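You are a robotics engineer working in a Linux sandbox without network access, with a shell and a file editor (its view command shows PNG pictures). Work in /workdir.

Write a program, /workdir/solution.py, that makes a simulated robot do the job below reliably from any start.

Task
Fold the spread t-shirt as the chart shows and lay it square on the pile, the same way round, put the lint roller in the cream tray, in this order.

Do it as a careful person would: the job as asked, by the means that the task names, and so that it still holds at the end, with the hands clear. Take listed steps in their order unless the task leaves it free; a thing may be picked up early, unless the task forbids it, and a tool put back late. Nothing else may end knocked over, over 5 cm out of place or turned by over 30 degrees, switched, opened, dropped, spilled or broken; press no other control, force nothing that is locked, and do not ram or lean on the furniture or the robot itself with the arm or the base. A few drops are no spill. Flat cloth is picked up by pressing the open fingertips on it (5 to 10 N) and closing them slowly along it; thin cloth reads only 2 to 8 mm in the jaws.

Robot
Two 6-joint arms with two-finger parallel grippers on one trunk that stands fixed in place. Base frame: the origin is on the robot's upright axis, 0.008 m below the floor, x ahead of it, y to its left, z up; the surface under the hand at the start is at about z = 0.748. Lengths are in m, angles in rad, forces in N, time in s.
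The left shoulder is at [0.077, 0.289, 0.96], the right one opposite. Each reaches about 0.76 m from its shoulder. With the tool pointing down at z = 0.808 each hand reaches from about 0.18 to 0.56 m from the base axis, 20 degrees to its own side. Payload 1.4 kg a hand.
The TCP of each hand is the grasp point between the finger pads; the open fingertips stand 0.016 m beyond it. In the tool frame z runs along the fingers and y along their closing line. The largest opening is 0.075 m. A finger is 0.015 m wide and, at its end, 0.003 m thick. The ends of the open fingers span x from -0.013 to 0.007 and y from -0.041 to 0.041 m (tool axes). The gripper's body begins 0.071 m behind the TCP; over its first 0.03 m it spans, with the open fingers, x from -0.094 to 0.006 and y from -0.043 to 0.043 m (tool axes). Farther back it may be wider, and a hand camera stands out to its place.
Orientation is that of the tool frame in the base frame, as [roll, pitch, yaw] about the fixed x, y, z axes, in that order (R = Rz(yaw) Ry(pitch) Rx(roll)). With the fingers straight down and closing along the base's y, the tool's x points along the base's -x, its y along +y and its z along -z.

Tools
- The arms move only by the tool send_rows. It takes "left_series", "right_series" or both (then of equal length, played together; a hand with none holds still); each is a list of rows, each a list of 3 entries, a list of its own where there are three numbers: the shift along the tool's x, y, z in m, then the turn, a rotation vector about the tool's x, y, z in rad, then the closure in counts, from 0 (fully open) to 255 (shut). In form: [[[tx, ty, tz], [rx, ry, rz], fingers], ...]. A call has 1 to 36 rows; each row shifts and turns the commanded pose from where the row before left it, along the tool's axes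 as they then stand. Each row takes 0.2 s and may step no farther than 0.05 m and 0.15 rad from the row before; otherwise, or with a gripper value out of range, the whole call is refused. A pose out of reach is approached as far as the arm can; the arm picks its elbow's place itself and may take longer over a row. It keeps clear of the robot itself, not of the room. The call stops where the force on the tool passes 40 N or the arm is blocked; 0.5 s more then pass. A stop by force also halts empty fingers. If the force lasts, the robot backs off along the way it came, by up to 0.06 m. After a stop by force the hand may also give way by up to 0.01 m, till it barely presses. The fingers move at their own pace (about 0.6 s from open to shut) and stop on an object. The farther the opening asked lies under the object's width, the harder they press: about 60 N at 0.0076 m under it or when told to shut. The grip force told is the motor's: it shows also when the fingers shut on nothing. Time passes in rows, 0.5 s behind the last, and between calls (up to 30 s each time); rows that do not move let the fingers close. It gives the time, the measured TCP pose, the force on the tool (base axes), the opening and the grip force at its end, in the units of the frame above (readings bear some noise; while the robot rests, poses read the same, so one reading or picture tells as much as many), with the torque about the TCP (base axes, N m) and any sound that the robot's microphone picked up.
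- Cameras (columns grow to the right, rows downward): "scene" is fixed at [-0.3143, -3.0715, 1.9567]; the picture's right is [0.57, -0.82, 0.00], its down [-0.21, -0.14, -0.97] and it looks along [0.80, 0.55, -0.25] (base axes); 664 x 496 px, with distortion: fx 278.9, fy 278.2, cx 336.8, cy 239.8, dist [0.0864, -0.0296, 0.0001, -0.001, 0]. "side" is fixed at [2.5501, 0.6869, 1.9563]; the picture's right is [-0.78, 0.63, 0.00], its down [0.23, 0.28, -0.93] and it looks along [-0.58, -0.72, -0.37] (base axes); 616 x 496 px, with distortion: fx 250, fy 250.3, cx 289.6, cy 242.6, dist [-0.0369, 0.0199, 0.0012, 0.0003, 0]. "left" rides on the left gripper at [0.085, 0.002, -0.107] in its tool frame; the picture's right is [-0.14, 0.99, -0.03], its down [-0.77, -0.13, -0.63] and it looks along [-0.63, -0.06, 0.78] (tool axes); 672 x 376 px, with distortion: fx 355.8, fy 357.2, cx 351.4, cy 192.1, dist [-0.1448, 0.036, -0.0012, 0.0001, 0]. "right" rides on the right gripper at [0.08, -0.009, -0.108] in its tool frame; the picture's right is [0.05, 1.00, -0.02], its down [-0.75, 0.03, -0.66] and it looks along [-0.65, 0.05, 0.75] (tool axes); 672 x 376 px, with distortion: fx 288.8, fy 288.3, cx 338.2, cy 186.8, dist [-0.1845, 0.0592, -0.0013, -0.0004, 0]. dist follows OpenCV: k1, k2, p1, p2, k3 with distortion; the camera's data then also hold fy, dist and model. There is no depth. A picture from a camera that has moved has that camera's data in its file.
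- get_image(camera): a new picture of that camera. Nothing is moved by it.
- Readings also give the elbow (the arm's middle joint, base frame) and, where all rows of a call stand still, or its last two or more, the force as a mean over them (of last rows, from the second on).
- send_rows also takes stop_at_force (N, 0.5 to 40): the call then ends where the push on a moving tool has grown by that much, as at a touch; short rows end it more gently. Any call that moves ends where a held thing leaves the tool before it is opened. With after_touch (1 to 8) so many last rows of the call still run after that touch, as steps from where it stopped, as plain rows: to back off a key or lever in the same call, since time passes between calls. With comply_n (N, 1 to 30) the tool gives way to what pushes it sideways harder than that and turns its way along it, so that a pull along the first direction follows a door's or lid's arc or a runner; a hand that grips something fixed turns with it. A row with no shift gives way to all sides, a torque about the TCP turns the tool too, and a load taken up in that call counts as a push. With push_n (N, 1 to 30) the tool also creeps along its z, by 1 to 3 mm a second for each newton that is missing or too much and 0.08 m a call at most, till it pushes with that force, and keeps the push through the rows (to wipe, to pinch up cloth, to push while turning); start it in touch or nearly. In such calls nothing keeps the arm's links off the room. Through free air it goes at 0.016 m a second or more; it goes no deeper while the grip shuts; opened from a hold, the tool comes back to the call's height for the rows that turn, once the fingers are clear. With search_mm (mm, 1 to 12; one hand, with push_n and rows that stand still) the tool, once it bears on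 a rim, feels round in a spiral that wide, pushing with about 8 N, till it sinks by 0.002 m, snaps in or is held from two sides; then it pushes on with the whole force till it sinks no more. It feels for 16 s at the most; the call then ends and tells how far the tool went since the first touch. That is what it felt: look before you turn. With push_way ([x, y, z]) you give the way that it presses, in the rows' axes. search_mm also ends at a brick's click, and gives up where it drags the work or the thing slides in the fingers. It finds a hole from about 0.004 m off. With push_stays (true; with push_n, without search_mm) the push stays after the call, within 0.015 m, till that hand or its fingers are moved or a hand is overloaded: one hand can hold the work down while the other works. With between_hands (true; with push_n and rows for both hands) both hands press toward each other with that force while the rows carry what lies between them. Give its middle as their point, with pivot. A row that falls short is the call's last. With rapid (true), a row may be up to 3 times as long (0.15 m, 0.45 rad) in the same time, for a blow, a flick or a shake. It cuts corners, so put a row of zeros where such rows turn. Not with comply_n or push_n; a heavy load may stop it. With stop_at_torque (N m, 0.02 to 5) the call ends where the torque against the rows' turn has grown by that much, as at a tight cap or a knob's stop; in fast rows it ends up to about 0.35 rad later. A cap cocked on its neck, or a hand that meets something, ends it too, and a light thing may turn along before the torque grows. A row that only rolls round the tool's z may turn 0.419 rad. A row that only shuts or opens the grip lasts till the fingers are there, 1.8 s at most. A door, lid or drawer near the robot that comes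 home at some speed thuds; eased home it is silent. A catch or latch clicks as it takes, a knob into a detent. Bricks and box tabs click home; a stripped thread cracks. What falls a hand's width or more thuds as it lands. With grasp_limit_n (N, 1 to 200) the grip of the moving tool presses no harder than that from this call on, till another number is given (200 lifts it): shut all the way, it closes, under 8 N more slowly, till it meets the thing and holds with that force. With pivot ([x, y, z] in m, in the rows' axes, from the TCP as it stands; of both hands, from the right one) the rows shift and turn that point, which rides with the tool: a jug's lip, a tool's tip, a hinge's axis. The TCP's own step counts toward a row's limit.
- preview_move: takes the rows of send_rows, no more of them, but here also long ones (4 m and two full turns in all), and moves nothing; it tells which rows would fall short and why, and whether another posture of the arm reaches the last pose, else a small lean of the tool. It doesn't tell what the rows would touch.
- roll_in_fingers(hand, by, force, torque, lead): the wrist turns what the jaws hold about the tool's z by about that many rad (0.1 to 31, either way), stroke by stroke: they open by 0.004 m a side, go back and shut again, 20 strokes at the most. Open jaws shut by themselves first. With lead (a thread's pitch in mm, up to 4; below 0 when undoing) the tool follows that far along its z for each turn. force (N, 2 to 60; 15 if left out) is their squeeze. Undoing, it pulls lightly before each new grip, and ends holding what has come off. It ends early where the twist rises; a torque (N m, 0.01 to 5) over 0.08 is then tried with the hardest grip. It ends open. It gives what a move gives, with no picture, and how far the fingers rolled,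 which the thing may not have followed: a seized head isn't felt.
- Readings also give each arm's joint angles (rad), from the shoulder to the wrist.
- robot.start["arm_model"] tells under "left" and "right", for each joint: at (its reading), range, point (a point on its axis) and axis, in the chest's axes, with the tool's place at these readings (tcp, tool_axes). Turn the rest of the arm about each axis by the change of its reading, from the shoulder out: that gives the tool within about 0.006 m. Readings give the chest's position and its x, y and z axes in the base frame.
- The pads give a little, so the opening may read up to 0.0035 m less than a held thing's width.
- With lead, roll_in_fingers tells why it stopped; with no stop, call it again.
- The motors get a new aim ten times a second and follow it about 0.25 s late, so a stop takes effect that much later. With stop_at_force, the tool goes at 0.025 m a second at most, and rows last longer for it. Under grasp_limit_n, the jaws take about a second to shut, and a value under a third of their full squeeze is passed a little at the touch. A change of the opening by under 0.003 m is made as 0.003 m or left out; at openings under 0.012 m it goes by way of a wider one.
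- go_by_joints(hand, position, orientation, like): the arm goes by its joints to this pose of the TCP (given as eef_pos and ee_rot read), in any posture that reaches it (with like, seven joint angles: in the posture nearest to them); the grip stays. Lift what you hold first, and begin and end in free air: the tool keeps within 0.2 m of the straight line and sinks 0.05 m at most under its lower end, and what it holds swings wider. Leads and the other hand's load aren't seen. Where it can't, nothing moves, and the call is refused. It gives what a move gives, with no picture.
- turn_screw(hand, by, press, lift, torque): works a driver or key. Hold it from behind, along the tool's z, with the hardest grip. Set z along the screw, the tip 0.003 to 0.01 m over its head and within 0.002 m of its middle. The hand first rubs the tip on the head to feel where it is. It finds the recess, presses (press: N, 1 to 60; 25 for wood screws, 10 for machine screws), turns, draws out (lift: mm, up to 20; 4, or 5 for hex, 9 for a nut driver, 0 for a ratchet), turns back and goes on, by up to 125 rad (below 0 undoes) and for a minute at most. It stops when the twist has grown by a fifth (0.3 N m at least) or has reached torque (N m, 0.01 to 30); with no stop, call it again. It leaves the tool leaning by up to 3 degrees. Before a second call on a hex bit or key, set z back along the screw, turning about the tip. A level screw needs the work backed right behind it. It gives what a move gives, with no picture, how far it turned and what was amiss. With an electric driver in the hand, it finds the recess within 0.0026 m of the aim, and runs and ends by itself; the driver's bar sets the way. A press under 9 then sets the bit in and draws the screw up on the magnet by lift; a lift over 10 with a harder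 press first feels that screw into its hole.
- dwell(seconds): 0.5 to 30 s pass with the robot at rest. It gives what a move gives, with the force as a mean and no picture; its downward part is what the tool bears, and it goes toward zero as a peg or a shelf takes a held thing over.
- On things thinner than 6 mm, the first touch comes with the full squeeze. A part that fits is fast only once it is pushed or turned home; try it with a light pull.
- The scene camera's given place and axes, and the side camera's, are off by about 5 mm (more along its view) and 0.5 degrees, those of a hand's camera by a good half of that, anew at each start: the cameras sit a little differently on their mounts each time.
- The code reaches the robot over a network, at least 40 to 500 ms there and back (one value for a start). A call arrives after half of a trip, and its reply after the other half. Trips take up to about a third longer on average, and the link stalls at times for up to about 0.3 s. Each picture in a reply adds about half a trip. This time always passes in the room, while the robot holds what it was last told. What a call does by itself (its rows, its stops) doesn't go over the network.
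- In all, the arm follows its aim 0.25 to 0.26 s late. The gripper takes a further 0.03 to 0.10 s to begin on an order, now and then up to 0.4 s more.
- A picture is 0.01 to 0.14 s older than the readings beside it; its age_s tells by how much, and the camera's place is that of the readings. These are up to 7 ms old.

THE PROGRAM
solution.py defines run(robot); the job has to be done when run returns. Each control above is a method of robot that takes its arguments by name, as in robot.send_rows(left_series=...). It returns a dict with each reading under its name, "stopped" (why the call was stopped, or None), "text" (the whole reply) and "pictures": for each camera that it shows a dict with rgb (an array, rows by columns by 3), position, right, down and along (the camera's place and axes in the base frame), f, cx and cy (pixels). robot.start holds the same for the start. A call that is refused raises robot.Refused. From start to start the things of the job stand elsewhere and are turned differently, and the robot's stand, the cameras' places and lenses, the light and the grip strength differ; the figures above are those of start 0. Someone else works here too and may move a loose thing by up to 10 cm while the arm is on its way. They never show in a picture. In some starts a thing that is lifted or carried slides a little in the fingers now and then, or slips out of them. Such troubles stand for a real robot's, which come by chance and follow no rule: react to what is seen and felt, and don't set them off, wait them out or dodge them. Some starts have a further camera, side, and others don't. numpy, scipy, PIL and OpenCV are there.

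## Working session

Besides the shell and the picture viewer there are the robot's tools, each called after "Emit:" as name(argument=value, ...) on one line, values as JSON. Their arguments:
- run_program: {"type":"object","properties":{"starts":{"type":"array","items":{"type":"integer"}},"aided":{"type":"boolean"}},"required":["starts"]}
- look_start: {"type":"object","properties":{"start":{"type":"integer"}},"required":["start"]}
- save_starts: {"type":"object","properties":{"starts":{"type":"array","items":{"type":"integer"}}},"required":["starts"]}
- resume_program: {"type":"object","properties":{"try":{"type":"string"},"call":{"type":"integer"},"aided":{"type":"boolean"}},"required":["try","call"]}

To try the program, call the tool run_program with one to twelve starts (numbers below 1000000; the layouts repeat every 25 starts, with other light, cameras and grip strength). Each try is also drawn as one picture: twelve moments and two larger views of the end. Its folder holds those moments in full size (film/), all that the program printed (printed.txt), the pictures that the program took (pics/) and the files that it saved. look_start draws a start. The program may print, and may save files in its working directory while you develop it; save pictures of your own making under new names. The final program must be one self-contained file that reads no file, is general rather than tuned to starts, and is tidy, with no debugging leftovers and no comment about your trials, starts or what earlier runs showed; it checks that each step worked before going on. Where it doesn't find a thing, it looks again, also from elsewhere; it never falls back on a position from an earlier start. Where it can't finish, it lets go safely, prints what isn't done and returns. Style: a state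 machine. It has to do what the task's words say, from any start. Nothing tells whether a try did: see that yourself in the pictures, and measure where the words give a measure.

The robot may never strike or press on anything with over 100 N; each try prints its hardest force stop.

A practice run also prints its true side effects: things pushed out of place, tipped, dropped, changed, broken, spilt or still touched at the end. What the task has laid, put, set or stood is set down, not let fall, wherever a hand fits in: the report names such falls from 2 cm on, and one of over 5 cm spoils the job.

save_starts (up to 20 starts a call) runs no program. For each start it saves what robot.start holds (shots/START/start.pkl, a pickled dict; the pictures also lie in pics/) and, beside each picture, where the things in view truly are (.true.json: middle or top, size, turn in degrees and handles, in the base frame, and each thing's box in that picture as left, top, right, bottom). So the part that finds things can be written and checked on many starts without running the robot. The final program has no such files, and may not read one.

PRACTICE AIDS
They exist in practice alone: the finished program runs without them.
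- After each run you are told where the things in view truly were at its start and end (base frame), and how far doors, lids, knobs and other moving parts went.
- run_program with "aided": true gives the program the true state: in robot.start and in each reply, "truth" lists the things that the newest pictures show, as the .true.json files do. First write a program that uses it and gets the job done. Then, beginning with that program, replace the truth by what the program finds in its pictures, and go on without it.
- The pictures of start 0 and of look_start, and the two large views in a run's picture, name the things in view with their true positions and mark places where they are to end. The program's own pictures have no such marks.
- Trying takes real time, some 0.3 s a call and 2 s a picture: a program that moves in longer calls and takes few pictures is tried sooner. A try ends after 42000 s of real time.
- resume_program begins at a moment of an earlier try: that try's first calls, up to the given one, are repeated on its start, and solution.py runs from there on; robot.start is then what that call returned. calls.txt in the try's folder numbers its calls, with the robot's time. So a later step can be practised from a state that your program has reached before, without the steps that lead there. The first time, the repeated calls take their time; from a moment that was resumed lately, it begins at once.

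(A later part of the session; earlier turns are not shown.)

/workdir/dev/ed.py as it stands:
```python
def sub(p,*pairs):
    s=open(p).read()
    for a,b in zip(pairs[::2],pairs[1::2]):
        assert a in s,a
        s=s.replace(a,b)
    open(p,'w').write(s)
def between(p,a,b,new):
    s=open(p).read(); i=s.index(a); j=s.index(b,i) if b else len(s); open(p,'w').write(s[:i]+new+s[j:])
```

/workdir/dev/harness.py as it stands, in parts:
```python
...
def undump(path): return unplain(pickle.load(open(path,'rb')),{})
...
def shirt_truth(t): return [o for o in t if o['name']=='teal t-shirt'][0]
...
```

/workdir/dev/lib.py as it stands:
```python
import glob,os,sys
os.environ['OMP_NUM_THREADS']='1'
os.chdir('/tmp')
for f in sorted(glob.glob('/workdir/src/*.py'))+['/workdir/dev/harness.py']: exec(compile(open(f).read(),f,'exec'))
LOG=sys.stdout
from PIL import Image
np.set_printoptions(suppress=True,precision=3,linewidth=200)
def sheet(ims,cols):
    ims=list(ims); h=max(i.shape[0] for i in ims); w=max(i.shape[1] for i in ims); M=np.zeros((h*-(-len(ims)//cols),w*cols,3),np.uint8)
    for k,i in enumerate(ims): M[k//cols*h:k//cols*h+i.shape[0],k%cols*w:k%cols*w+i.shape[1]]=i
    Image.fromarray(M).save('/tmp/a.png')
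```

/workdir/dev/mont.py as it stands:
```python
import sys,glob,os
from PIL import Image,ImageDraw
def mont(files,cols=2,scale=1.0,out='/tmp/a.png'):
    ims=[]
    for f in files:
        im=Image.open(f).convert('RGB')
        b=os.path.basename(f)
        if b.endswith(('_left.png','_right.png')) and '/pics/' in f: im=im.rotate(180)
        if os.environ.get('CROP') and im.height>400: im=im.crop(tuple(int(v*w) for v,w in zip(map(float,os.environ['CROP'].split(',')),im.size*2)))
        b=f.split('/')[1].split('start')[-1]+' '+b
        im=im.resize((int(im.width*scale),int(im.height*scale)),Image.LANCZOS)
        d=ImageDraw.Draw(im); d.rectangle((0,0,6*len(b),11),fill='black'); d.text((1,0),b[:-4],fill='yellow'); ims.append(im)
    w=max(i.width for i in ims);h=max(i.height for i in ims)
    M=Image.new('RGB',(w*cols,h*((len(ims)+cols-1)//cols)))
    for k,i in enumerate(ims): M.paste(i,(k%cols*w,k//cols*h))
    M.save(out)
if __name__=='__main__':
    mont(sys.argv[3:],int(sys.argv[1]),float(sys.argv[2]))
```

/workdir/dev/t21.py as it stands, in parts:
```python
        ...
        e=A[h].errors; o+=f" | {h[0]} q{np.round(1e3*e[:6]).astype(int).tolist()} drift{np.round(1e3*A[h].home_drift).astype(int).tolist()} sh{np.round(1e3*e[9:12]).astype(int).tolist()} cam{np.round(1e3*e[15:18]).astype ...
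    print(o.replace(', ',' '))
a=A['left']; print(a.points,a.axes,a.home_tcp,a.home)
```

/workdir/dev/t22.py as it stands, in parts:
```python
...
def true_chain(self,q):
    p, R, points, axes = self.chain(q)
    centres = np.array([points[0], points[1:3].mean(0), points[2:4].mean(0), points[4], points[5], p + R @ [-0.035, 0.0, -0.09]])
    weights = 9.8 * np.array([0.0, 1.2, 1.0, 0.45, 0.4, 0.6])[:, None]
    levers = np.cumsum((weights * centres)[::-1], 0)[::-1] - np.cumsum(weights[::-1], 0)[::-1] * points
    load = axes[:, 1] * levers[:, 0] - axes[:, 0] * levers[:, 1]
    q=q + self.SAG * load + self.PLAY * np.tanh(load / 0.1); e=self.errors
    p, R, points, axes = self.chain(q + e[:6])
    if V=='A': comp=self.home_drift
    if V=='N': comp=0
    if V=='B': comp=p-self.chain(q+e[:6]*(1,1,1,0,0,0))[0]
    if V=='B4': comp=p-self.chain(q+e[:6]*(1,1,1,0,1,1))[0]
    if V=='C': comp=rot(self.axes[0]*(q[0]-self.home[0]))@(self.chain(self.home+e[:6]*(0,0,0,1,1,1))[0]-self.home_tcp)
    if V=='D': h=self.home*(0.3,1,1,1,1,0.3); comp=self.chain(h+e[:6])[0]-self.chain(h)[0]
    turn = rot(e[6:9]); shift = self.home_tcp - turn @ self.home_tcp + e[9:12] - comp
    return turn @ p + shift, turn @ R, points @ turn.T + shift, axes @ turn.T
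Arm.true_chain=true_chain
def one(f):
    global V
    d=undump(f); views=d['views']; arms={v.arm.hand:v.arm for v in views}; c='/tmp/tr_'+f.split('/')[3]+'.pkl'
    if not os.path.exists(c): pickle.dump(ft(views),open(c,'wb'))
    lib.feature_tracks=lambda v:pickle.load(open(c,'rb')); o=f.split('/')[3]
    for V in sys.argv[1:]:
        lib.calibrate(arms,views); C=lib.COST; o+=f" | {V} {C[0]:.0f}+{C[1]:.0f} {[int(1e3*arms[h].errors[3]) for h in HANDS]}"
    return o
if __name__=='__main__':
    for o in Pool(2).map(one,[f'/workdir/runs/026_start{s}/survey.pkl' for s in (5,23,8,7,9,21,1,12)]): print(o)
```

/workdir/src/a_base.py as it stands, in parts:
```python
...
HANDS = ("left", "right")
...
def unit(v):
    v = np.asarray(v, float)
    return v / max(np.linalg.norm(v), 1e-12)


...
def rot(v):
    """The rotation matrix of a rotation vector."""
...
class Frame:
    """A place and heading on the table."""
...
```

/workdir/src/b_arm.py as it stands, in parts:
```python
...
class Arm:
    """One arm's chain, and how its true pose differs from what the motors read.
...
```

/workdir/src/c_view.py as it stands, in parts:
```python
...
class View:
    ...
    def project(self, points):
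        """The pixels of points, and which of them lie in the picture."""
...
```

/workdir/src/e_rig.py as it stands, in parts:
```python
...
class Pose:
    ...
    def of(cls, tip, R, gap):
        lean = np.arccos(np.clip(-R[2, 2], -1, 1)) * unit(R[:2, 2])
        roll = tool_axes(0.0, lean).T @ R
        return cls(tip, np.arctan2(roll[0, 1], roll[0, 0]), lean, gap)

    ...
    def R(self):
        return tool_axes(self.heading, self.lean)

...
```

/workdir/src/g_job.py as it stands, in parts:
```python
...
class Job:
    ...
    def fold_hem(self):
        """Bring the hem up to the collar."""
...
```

```bash
cd /workdir/dev && sed -n 26,30p ../runs/026_start5/calls.txt | cut -c1-300; python3 - <<'E'
from ed import *
sub('t22.py',"    q=q + self.SAG * load + self.PLAY * np.tanh(load / 0.1); e=self.errors\n","""    e=self.errors; x=e[18:]*MASK[V[1:]]
    q=q + self.SAG * load*(1+x[0]) + self.PLAY * np.tanh(load / 0.1)*(1+x[1]) + (q-self.home)*x[2:8]
""","V=='D'","V[0]=='D'","Arm.true_chain=true_chain","""Arm.true_chain=true_chain
Arm.SPREAD=np.r_[Arm.SPREAD,.4,.6,[.005]*6,[.003]*3]
MASK={'':np.zeros(11),'s':np.r_[1,1,[0]*9],'g':np.r_[0,0,[1]*6,0,0,0],'l':np.r_[[0]*8,1,1,1],'a':np.ones(11)}""",
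"    turn = rot(e[6:9]);","    p=p+x[8]*unit(points[2]-points[1])+x[9]*unit(points[3]-points[2])+x[10]*R[:,2]\n    turn = rot(e[6:9]);",
"{[int(1e3*arms[h].errors[3]) for h in HANDS]}","{[np.round((arms[h].errors/Arm.SPREAD)[18:][MASK[V[1:]]>0],1).tolist() for h in HANDS] if V!='Da' else ''}",
"print(o)","print(o.replace(', ',' '))")
E
time python3 t22.py D Ds Dg Dl Da
```

```text
26 33.1 s send_rows
27 35.1 s send_rows
28 37.0 s send_rows
29 39.7 s send_rows
30 40.7 s send_rows
026_start5 | D 21+60 [[] []] | Ds 21+60 [[0.1 -0.2] [0.5 0.1]] | Dg 25+50 [[-0.5 0.0 -0.1 0.1 0.4 -0.2] [-0.7 1.1 0.0 0.5 -1.0 -0.1]] | Dl 23+47 [[0.3 0.2 -0.4] [1.1 -0.8 -0.0]] | Da 25+43 
026_start23 | D 14+34 [[] []] | Ds 14+33 [[0.2 -0.3] [0.1 -0.1]] | Dg 14+28 [[-0.5 0.4 0.7 -0.2 -0.5 -0.0] [-0.1 -0.2 0.4 -0.9 -0.9 0.3]] | Dl 14+30 [[0.2 -0.1 -0.2] [-0.5 0.3 -0.3]] | Da 15+25 
026_start8 | D 28+28 [[] []] | Ds 28+27 [[-0.5 0.2] [0.2 -0.0]] | Dg 29+18 [[-1.1 -0.1 0.6 0.1 -0.6 -0.2] [-0.9 0.2 0.1 -0.2 -0.5 -0.1]] | Dl 28+26 [[0.3 0.2 -0.5] [-0.1 -0.2 -0.1]] | Da 29+18 
026_start7 | D 28+34 [[] []] | Ds 28+32 [[-0.2 -0.6] [0.4 -0.8]] | Dg 31+25 [[-0.4 -0.0 0.7 -0.1 0.9 0.1] [-1.0 0.4 0.7 -0.4 0.0 -0.1]] | Dl 28+33 [[0.1 0.4 0.3] [-0.3 -0.2 -0.0]] | Da 31+22 
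026_start9 | D 15+23 [[] []] | Ds 15+22 [[-0.1 -0.1] [0.3 -0.2]] | Dg 15+20 [[-0.8 0.0 0.3 -0.0 -0.2 -0.0] [0.1 0.4 0.1 -0.2 -0.2 -0.1]] | Dl 14+23 [[-0.2 -0.1 0.2] [-0.1 -0.7 -0.7]] | Da 15+19 
026_start21 | D 28+32 [[] []] | Ds 28+31 [[-0.1 -0.2] [-0.3 0.1]] | Dg 29+25 [[-1.0 0.2 0.4 0.1 0.1 -0.3] [-0.7 -0.2 0.3 -0.1 -0.2 -0.1]] | Dl 27+31 [[0.3 0.3 0.1] [0.2 -0.0 0.8]] | Da 29+25 
026_start1 | D 16+29 [[] []] | Ds 15+28 [[0.4 -0.1] [0.1 0.2]] | Dg 17+25 [[-0.6 0.5 -0.1 0.1 -0.2 0.0] [-0.7 -0.2 -0.0 -0.3 0.0 -0.1]] | Dl 15+29 [[0.2 -0.0 -0.1] [-0.0 0.1 -0.5]] | Da 16+25 
026_start12 | D 7+31 [[] []] | Ds 8+30 [[0.5 0.0] [-0.2 -0.2]] | Dg 8+29 [[-0.4 0.1 0.1 -0.4 0.0 -0.1] [-0.5 -0.3 0.2 -0.1 0.3 -0.1]] | Dl 7+30 [[0.1 0.3 -0.3] [-0.1 0.1 0.0]] | Da 9+28 
real	0m47.260s
user	1m32.763s
sys	0m0.200s
```

```bash
cd /workdir && python3 dev/mont.py 6 0.72 $(for k in half stri round-pack stack-pack; do for s in 1 5 7 9 21 6; do ls runs/026_*start$s/s*$k.png | tail -1; done; done)
```

```text
(no output)
```

View /tmp/a.png

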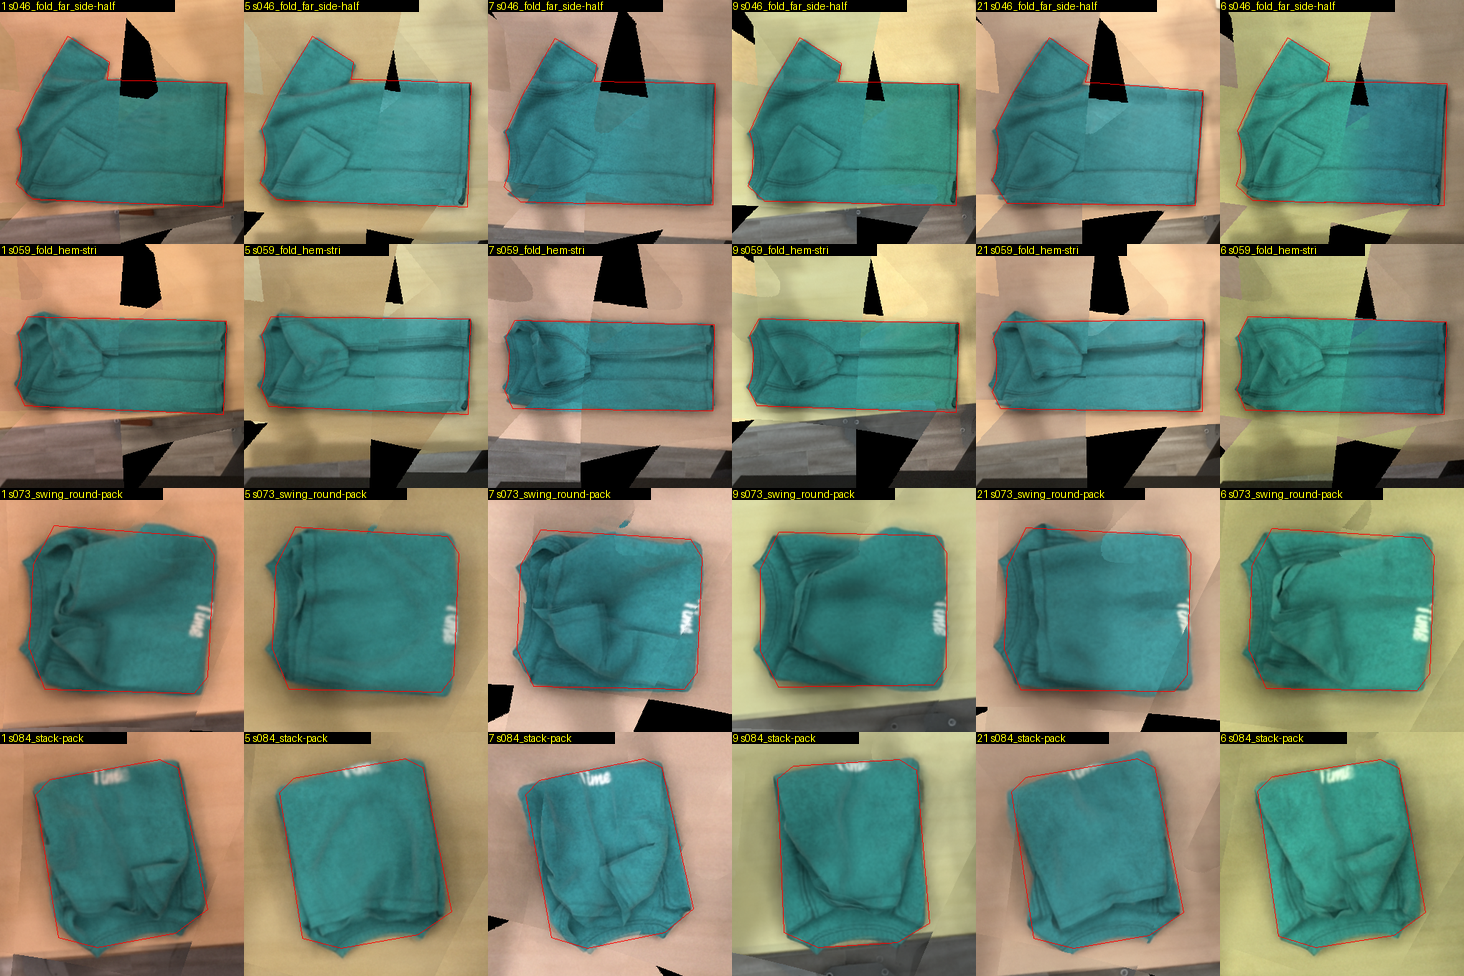

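```bash
cd /workdir/dev && python3 - <<'E'
from lib import *
ims=[]
def crop(v,p,r=110,s=1.6):
    u=v.project(p)[0][0].astype(int); im=cv2.copyMakeBorder(v.rgb,r,r,r,r,0)[u[1]:u[1]+2*r,u[0]:u[0]+2*r]
    im=np.clip(im*(110/np.median(im[...,1])),0,255).astype(np.uint8)
    return cv2.resize(im,None,fx=s,fy=s,interpolation=cv2.INTER_CUBIC)[::-1,::-1]
for s in (1,21,9):
    d=undump(glob.glob(f'/workdir/runs/026_start{s}/v*fold_hem.pkl')[-1]); n=np.array(shirt_truth(d['truth'])['neck'])
    ims+=[crop(v,n-(0,.09,0)) for v in d['views'] if v.arm.hand=='left']
    d=undump(glob.glob(f'/workdir/runs/026_start{s}/v*end.pkl')[-1]); n=np.array(shirt_truth(d['truth'])['centre'])+(.02,0,0)
    ims+=[crop(v,n,160,1.1) for v in d['views'][::2]]
sheet(ims,4)
E
```

```text
(no output)
```

View /tmp/a.png

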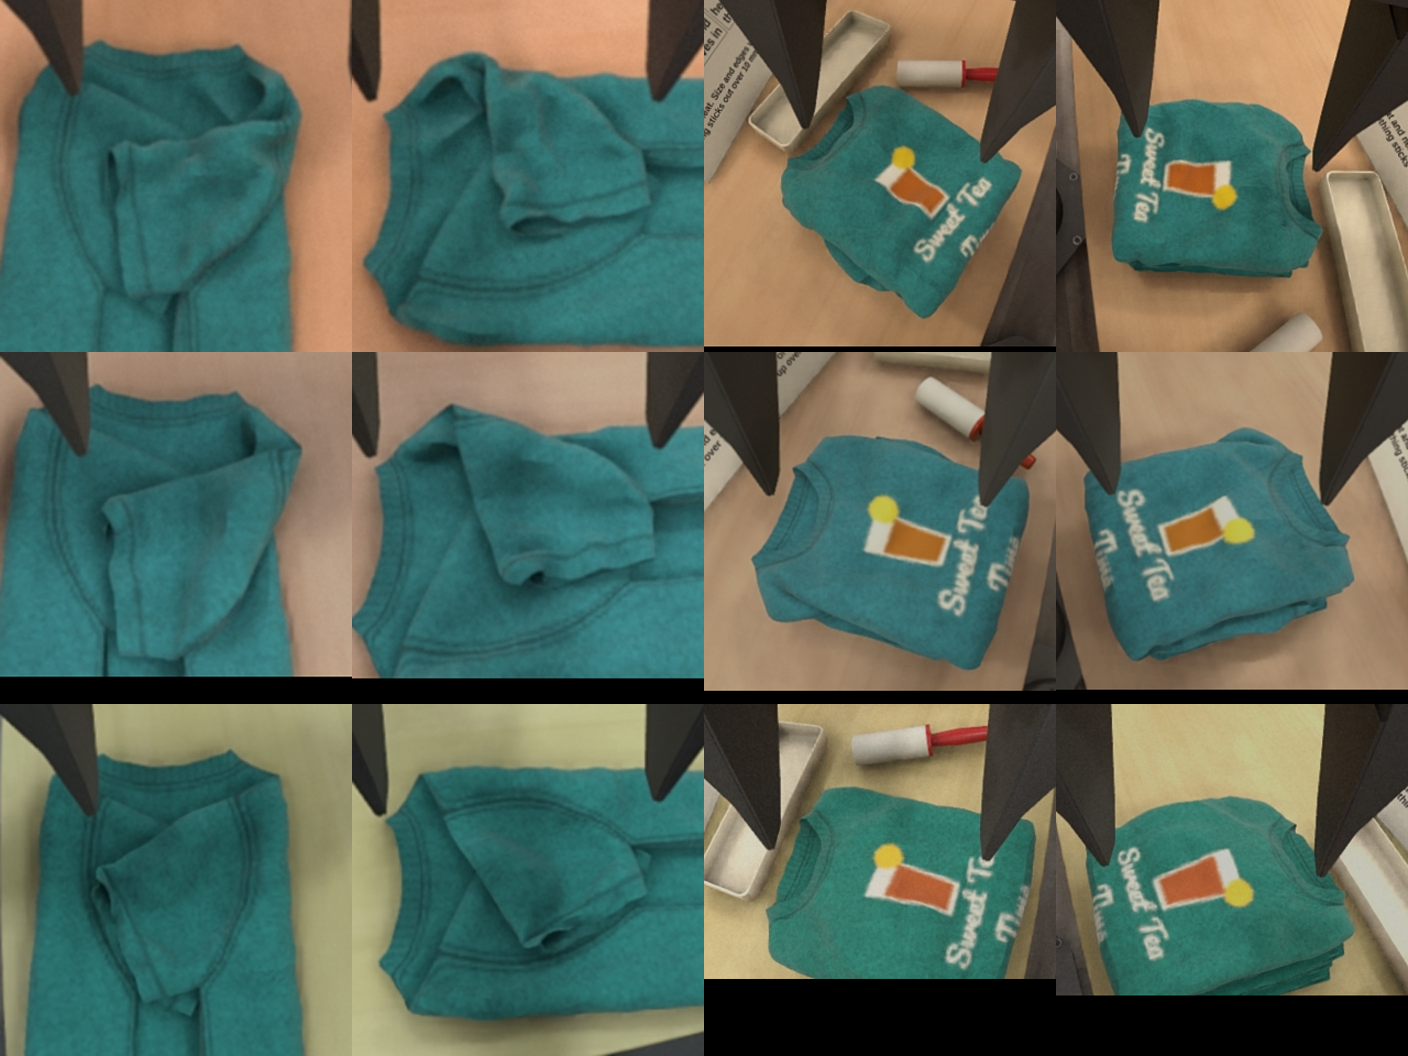

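```bash
cd /workdir/dev && cat >> harness.py <<'E'
def verdict(truth,heading):
    t=shirt_truth(truth); P=sorted([o for o in truth if o['name']=='folded teal t-shirt'],key=lambda o:o['top_z'])
    F=Frame(P[-1]['centre'],heading); box=lambda o:(lambda c:np.r_[c.min(0),c.max(0)][[0,2,1,3]])(F.of(np.array(o['corners'])))
    mm=lambda v:np.rint(1e3*np.array(v)).astype(int).tolist()
    b=box(t); return f"near/far/right/left {mm(b-box(P[-1]))} centre {mm(F.of(t['centre']))} neck {mm(F.of(t['neck'])[1]-b[2:].mean())} top {mm(t['top_z']-P[-1]['top_z'])} mean {mm(t['centre'][2]-P[-1]['centre'][2])} n{len(P)}"
E
python3 - <<'E'
from lib import *
for s in (1,5,7,9,21,6):
    d=undump(glob.glob(f'/workdir/runs/026_start{s}/v*end.pkl')[-1]); j=undump(f'/workdir/runs/026_start{s}/at_stack.pkl')['job']
    print(s,verdict(d['truth'],j.pile.frame.heading),np.round(j.pile.frame.of(np.array(shirt_truth(d['truth'])['own_corners'])),3).tolist())
E
```

```text
1 near/far/right/left [-1, 11, 8, 1] centre [-24, 5] neck -7 top 36 mean 24 n3 [[0.01, 0.031], [0.057, -0.052], [0.035, 0.038], [0.032, -0.029]]
5 near/far/right/left [6, 37, 7, 4] centre [-3, 10] neck 30 top 35 mean 24 n3 [[0.056, 0.046], [0.098, -0.074], [0.076, 0.042], [0.022, -0.035]]
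7 near/far/right/left [-7, -3, -7, -9] centre [-31, -2] neck -7 top 37 mean 24 n3 [[0.046, 0.065], [0.044, -0.085], [0.026, 0.036], [0.039, -0.037]]
9 near/far/right/left [4, 8, 6, 32] centre [-17, 11] neck 7 top 38 mean 26 n3 [[0.03, 0.062], [0.045, -0.019], [0.033, 0.065], [0.047, -0.029]]
21 near/far/right/left [-5, 29, 6, 2] centre [-25, 6] neck 6 top 36 mean 23 n3 [[0.059, 0.054], [0.046, -0.077], [0.047, 0.046], [0.023, -0.028]]
6 near/far/right/left [8, 6, 10, 5] centre [-17, 2] neck -3 top 40 mean 25 n3 [[0.039, 0.063], [0.055, -0.052], [0.047, 0.036], [0.015, -0.031]]
```

```bash
cd /workdir && grep -h '!!' runs/*/log.txt | sed -E 's/call [0-9]+//; s/\{.*//' | cut -c1-420 | awk '{k=$0; gsub(/[0-9.\-]+/,"",k); if(!(k in s)){s[k]=1; print}}' | head -20
```

```text
   !!  ['left hand out of reach, approached as far as the arm can: row 12 (row 12: the arm would meet the other arm; short by 0.011 m and 0.0 rad)'] 
   !!  ['stops so far: 1, the hardest at 47 N', 'stopped in row 11 (left hand): the force on the tool passed its limit at 47 N (the readings are from after the stop); the commanded pose is now the measured one'] 
   !!  ["right hand out of reach, approached as far as the arm can: row 5 (row 5: the arm would meet the robot's body; short by 0.001 m and 0.052 rad)"] 
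   !!  ['left hand out of reach, approached as far as the arm can: row 4 (row 4: the arm would meet the other arm; short by 0.006 m and 0.017 rad)', 'the left forearm leant on something, up to 5 N'] 
   !!  ['stops so far: 1, the hardest at 61 N', "stopped in row 5 (right hand): the force on the tool passed its limit at 61 N (the readings are from after the stop) (hand on the robot's body); the commanded pose is now the measured one"] 
   !!  ['stopped in row 13 (right hand): the held thing left the tool; the commanded pose is now the measured one'] 
   !!  ['stopped in row 27 (left hand): the held thing left the tool; the commanded pose is now the measured one'] 
   !!  ['right hand out of reach, approached as far as the arm can: row 1 (row 1: the arm would meet the other arm; short by 0.012 m and 0.0 rad)'] 
```

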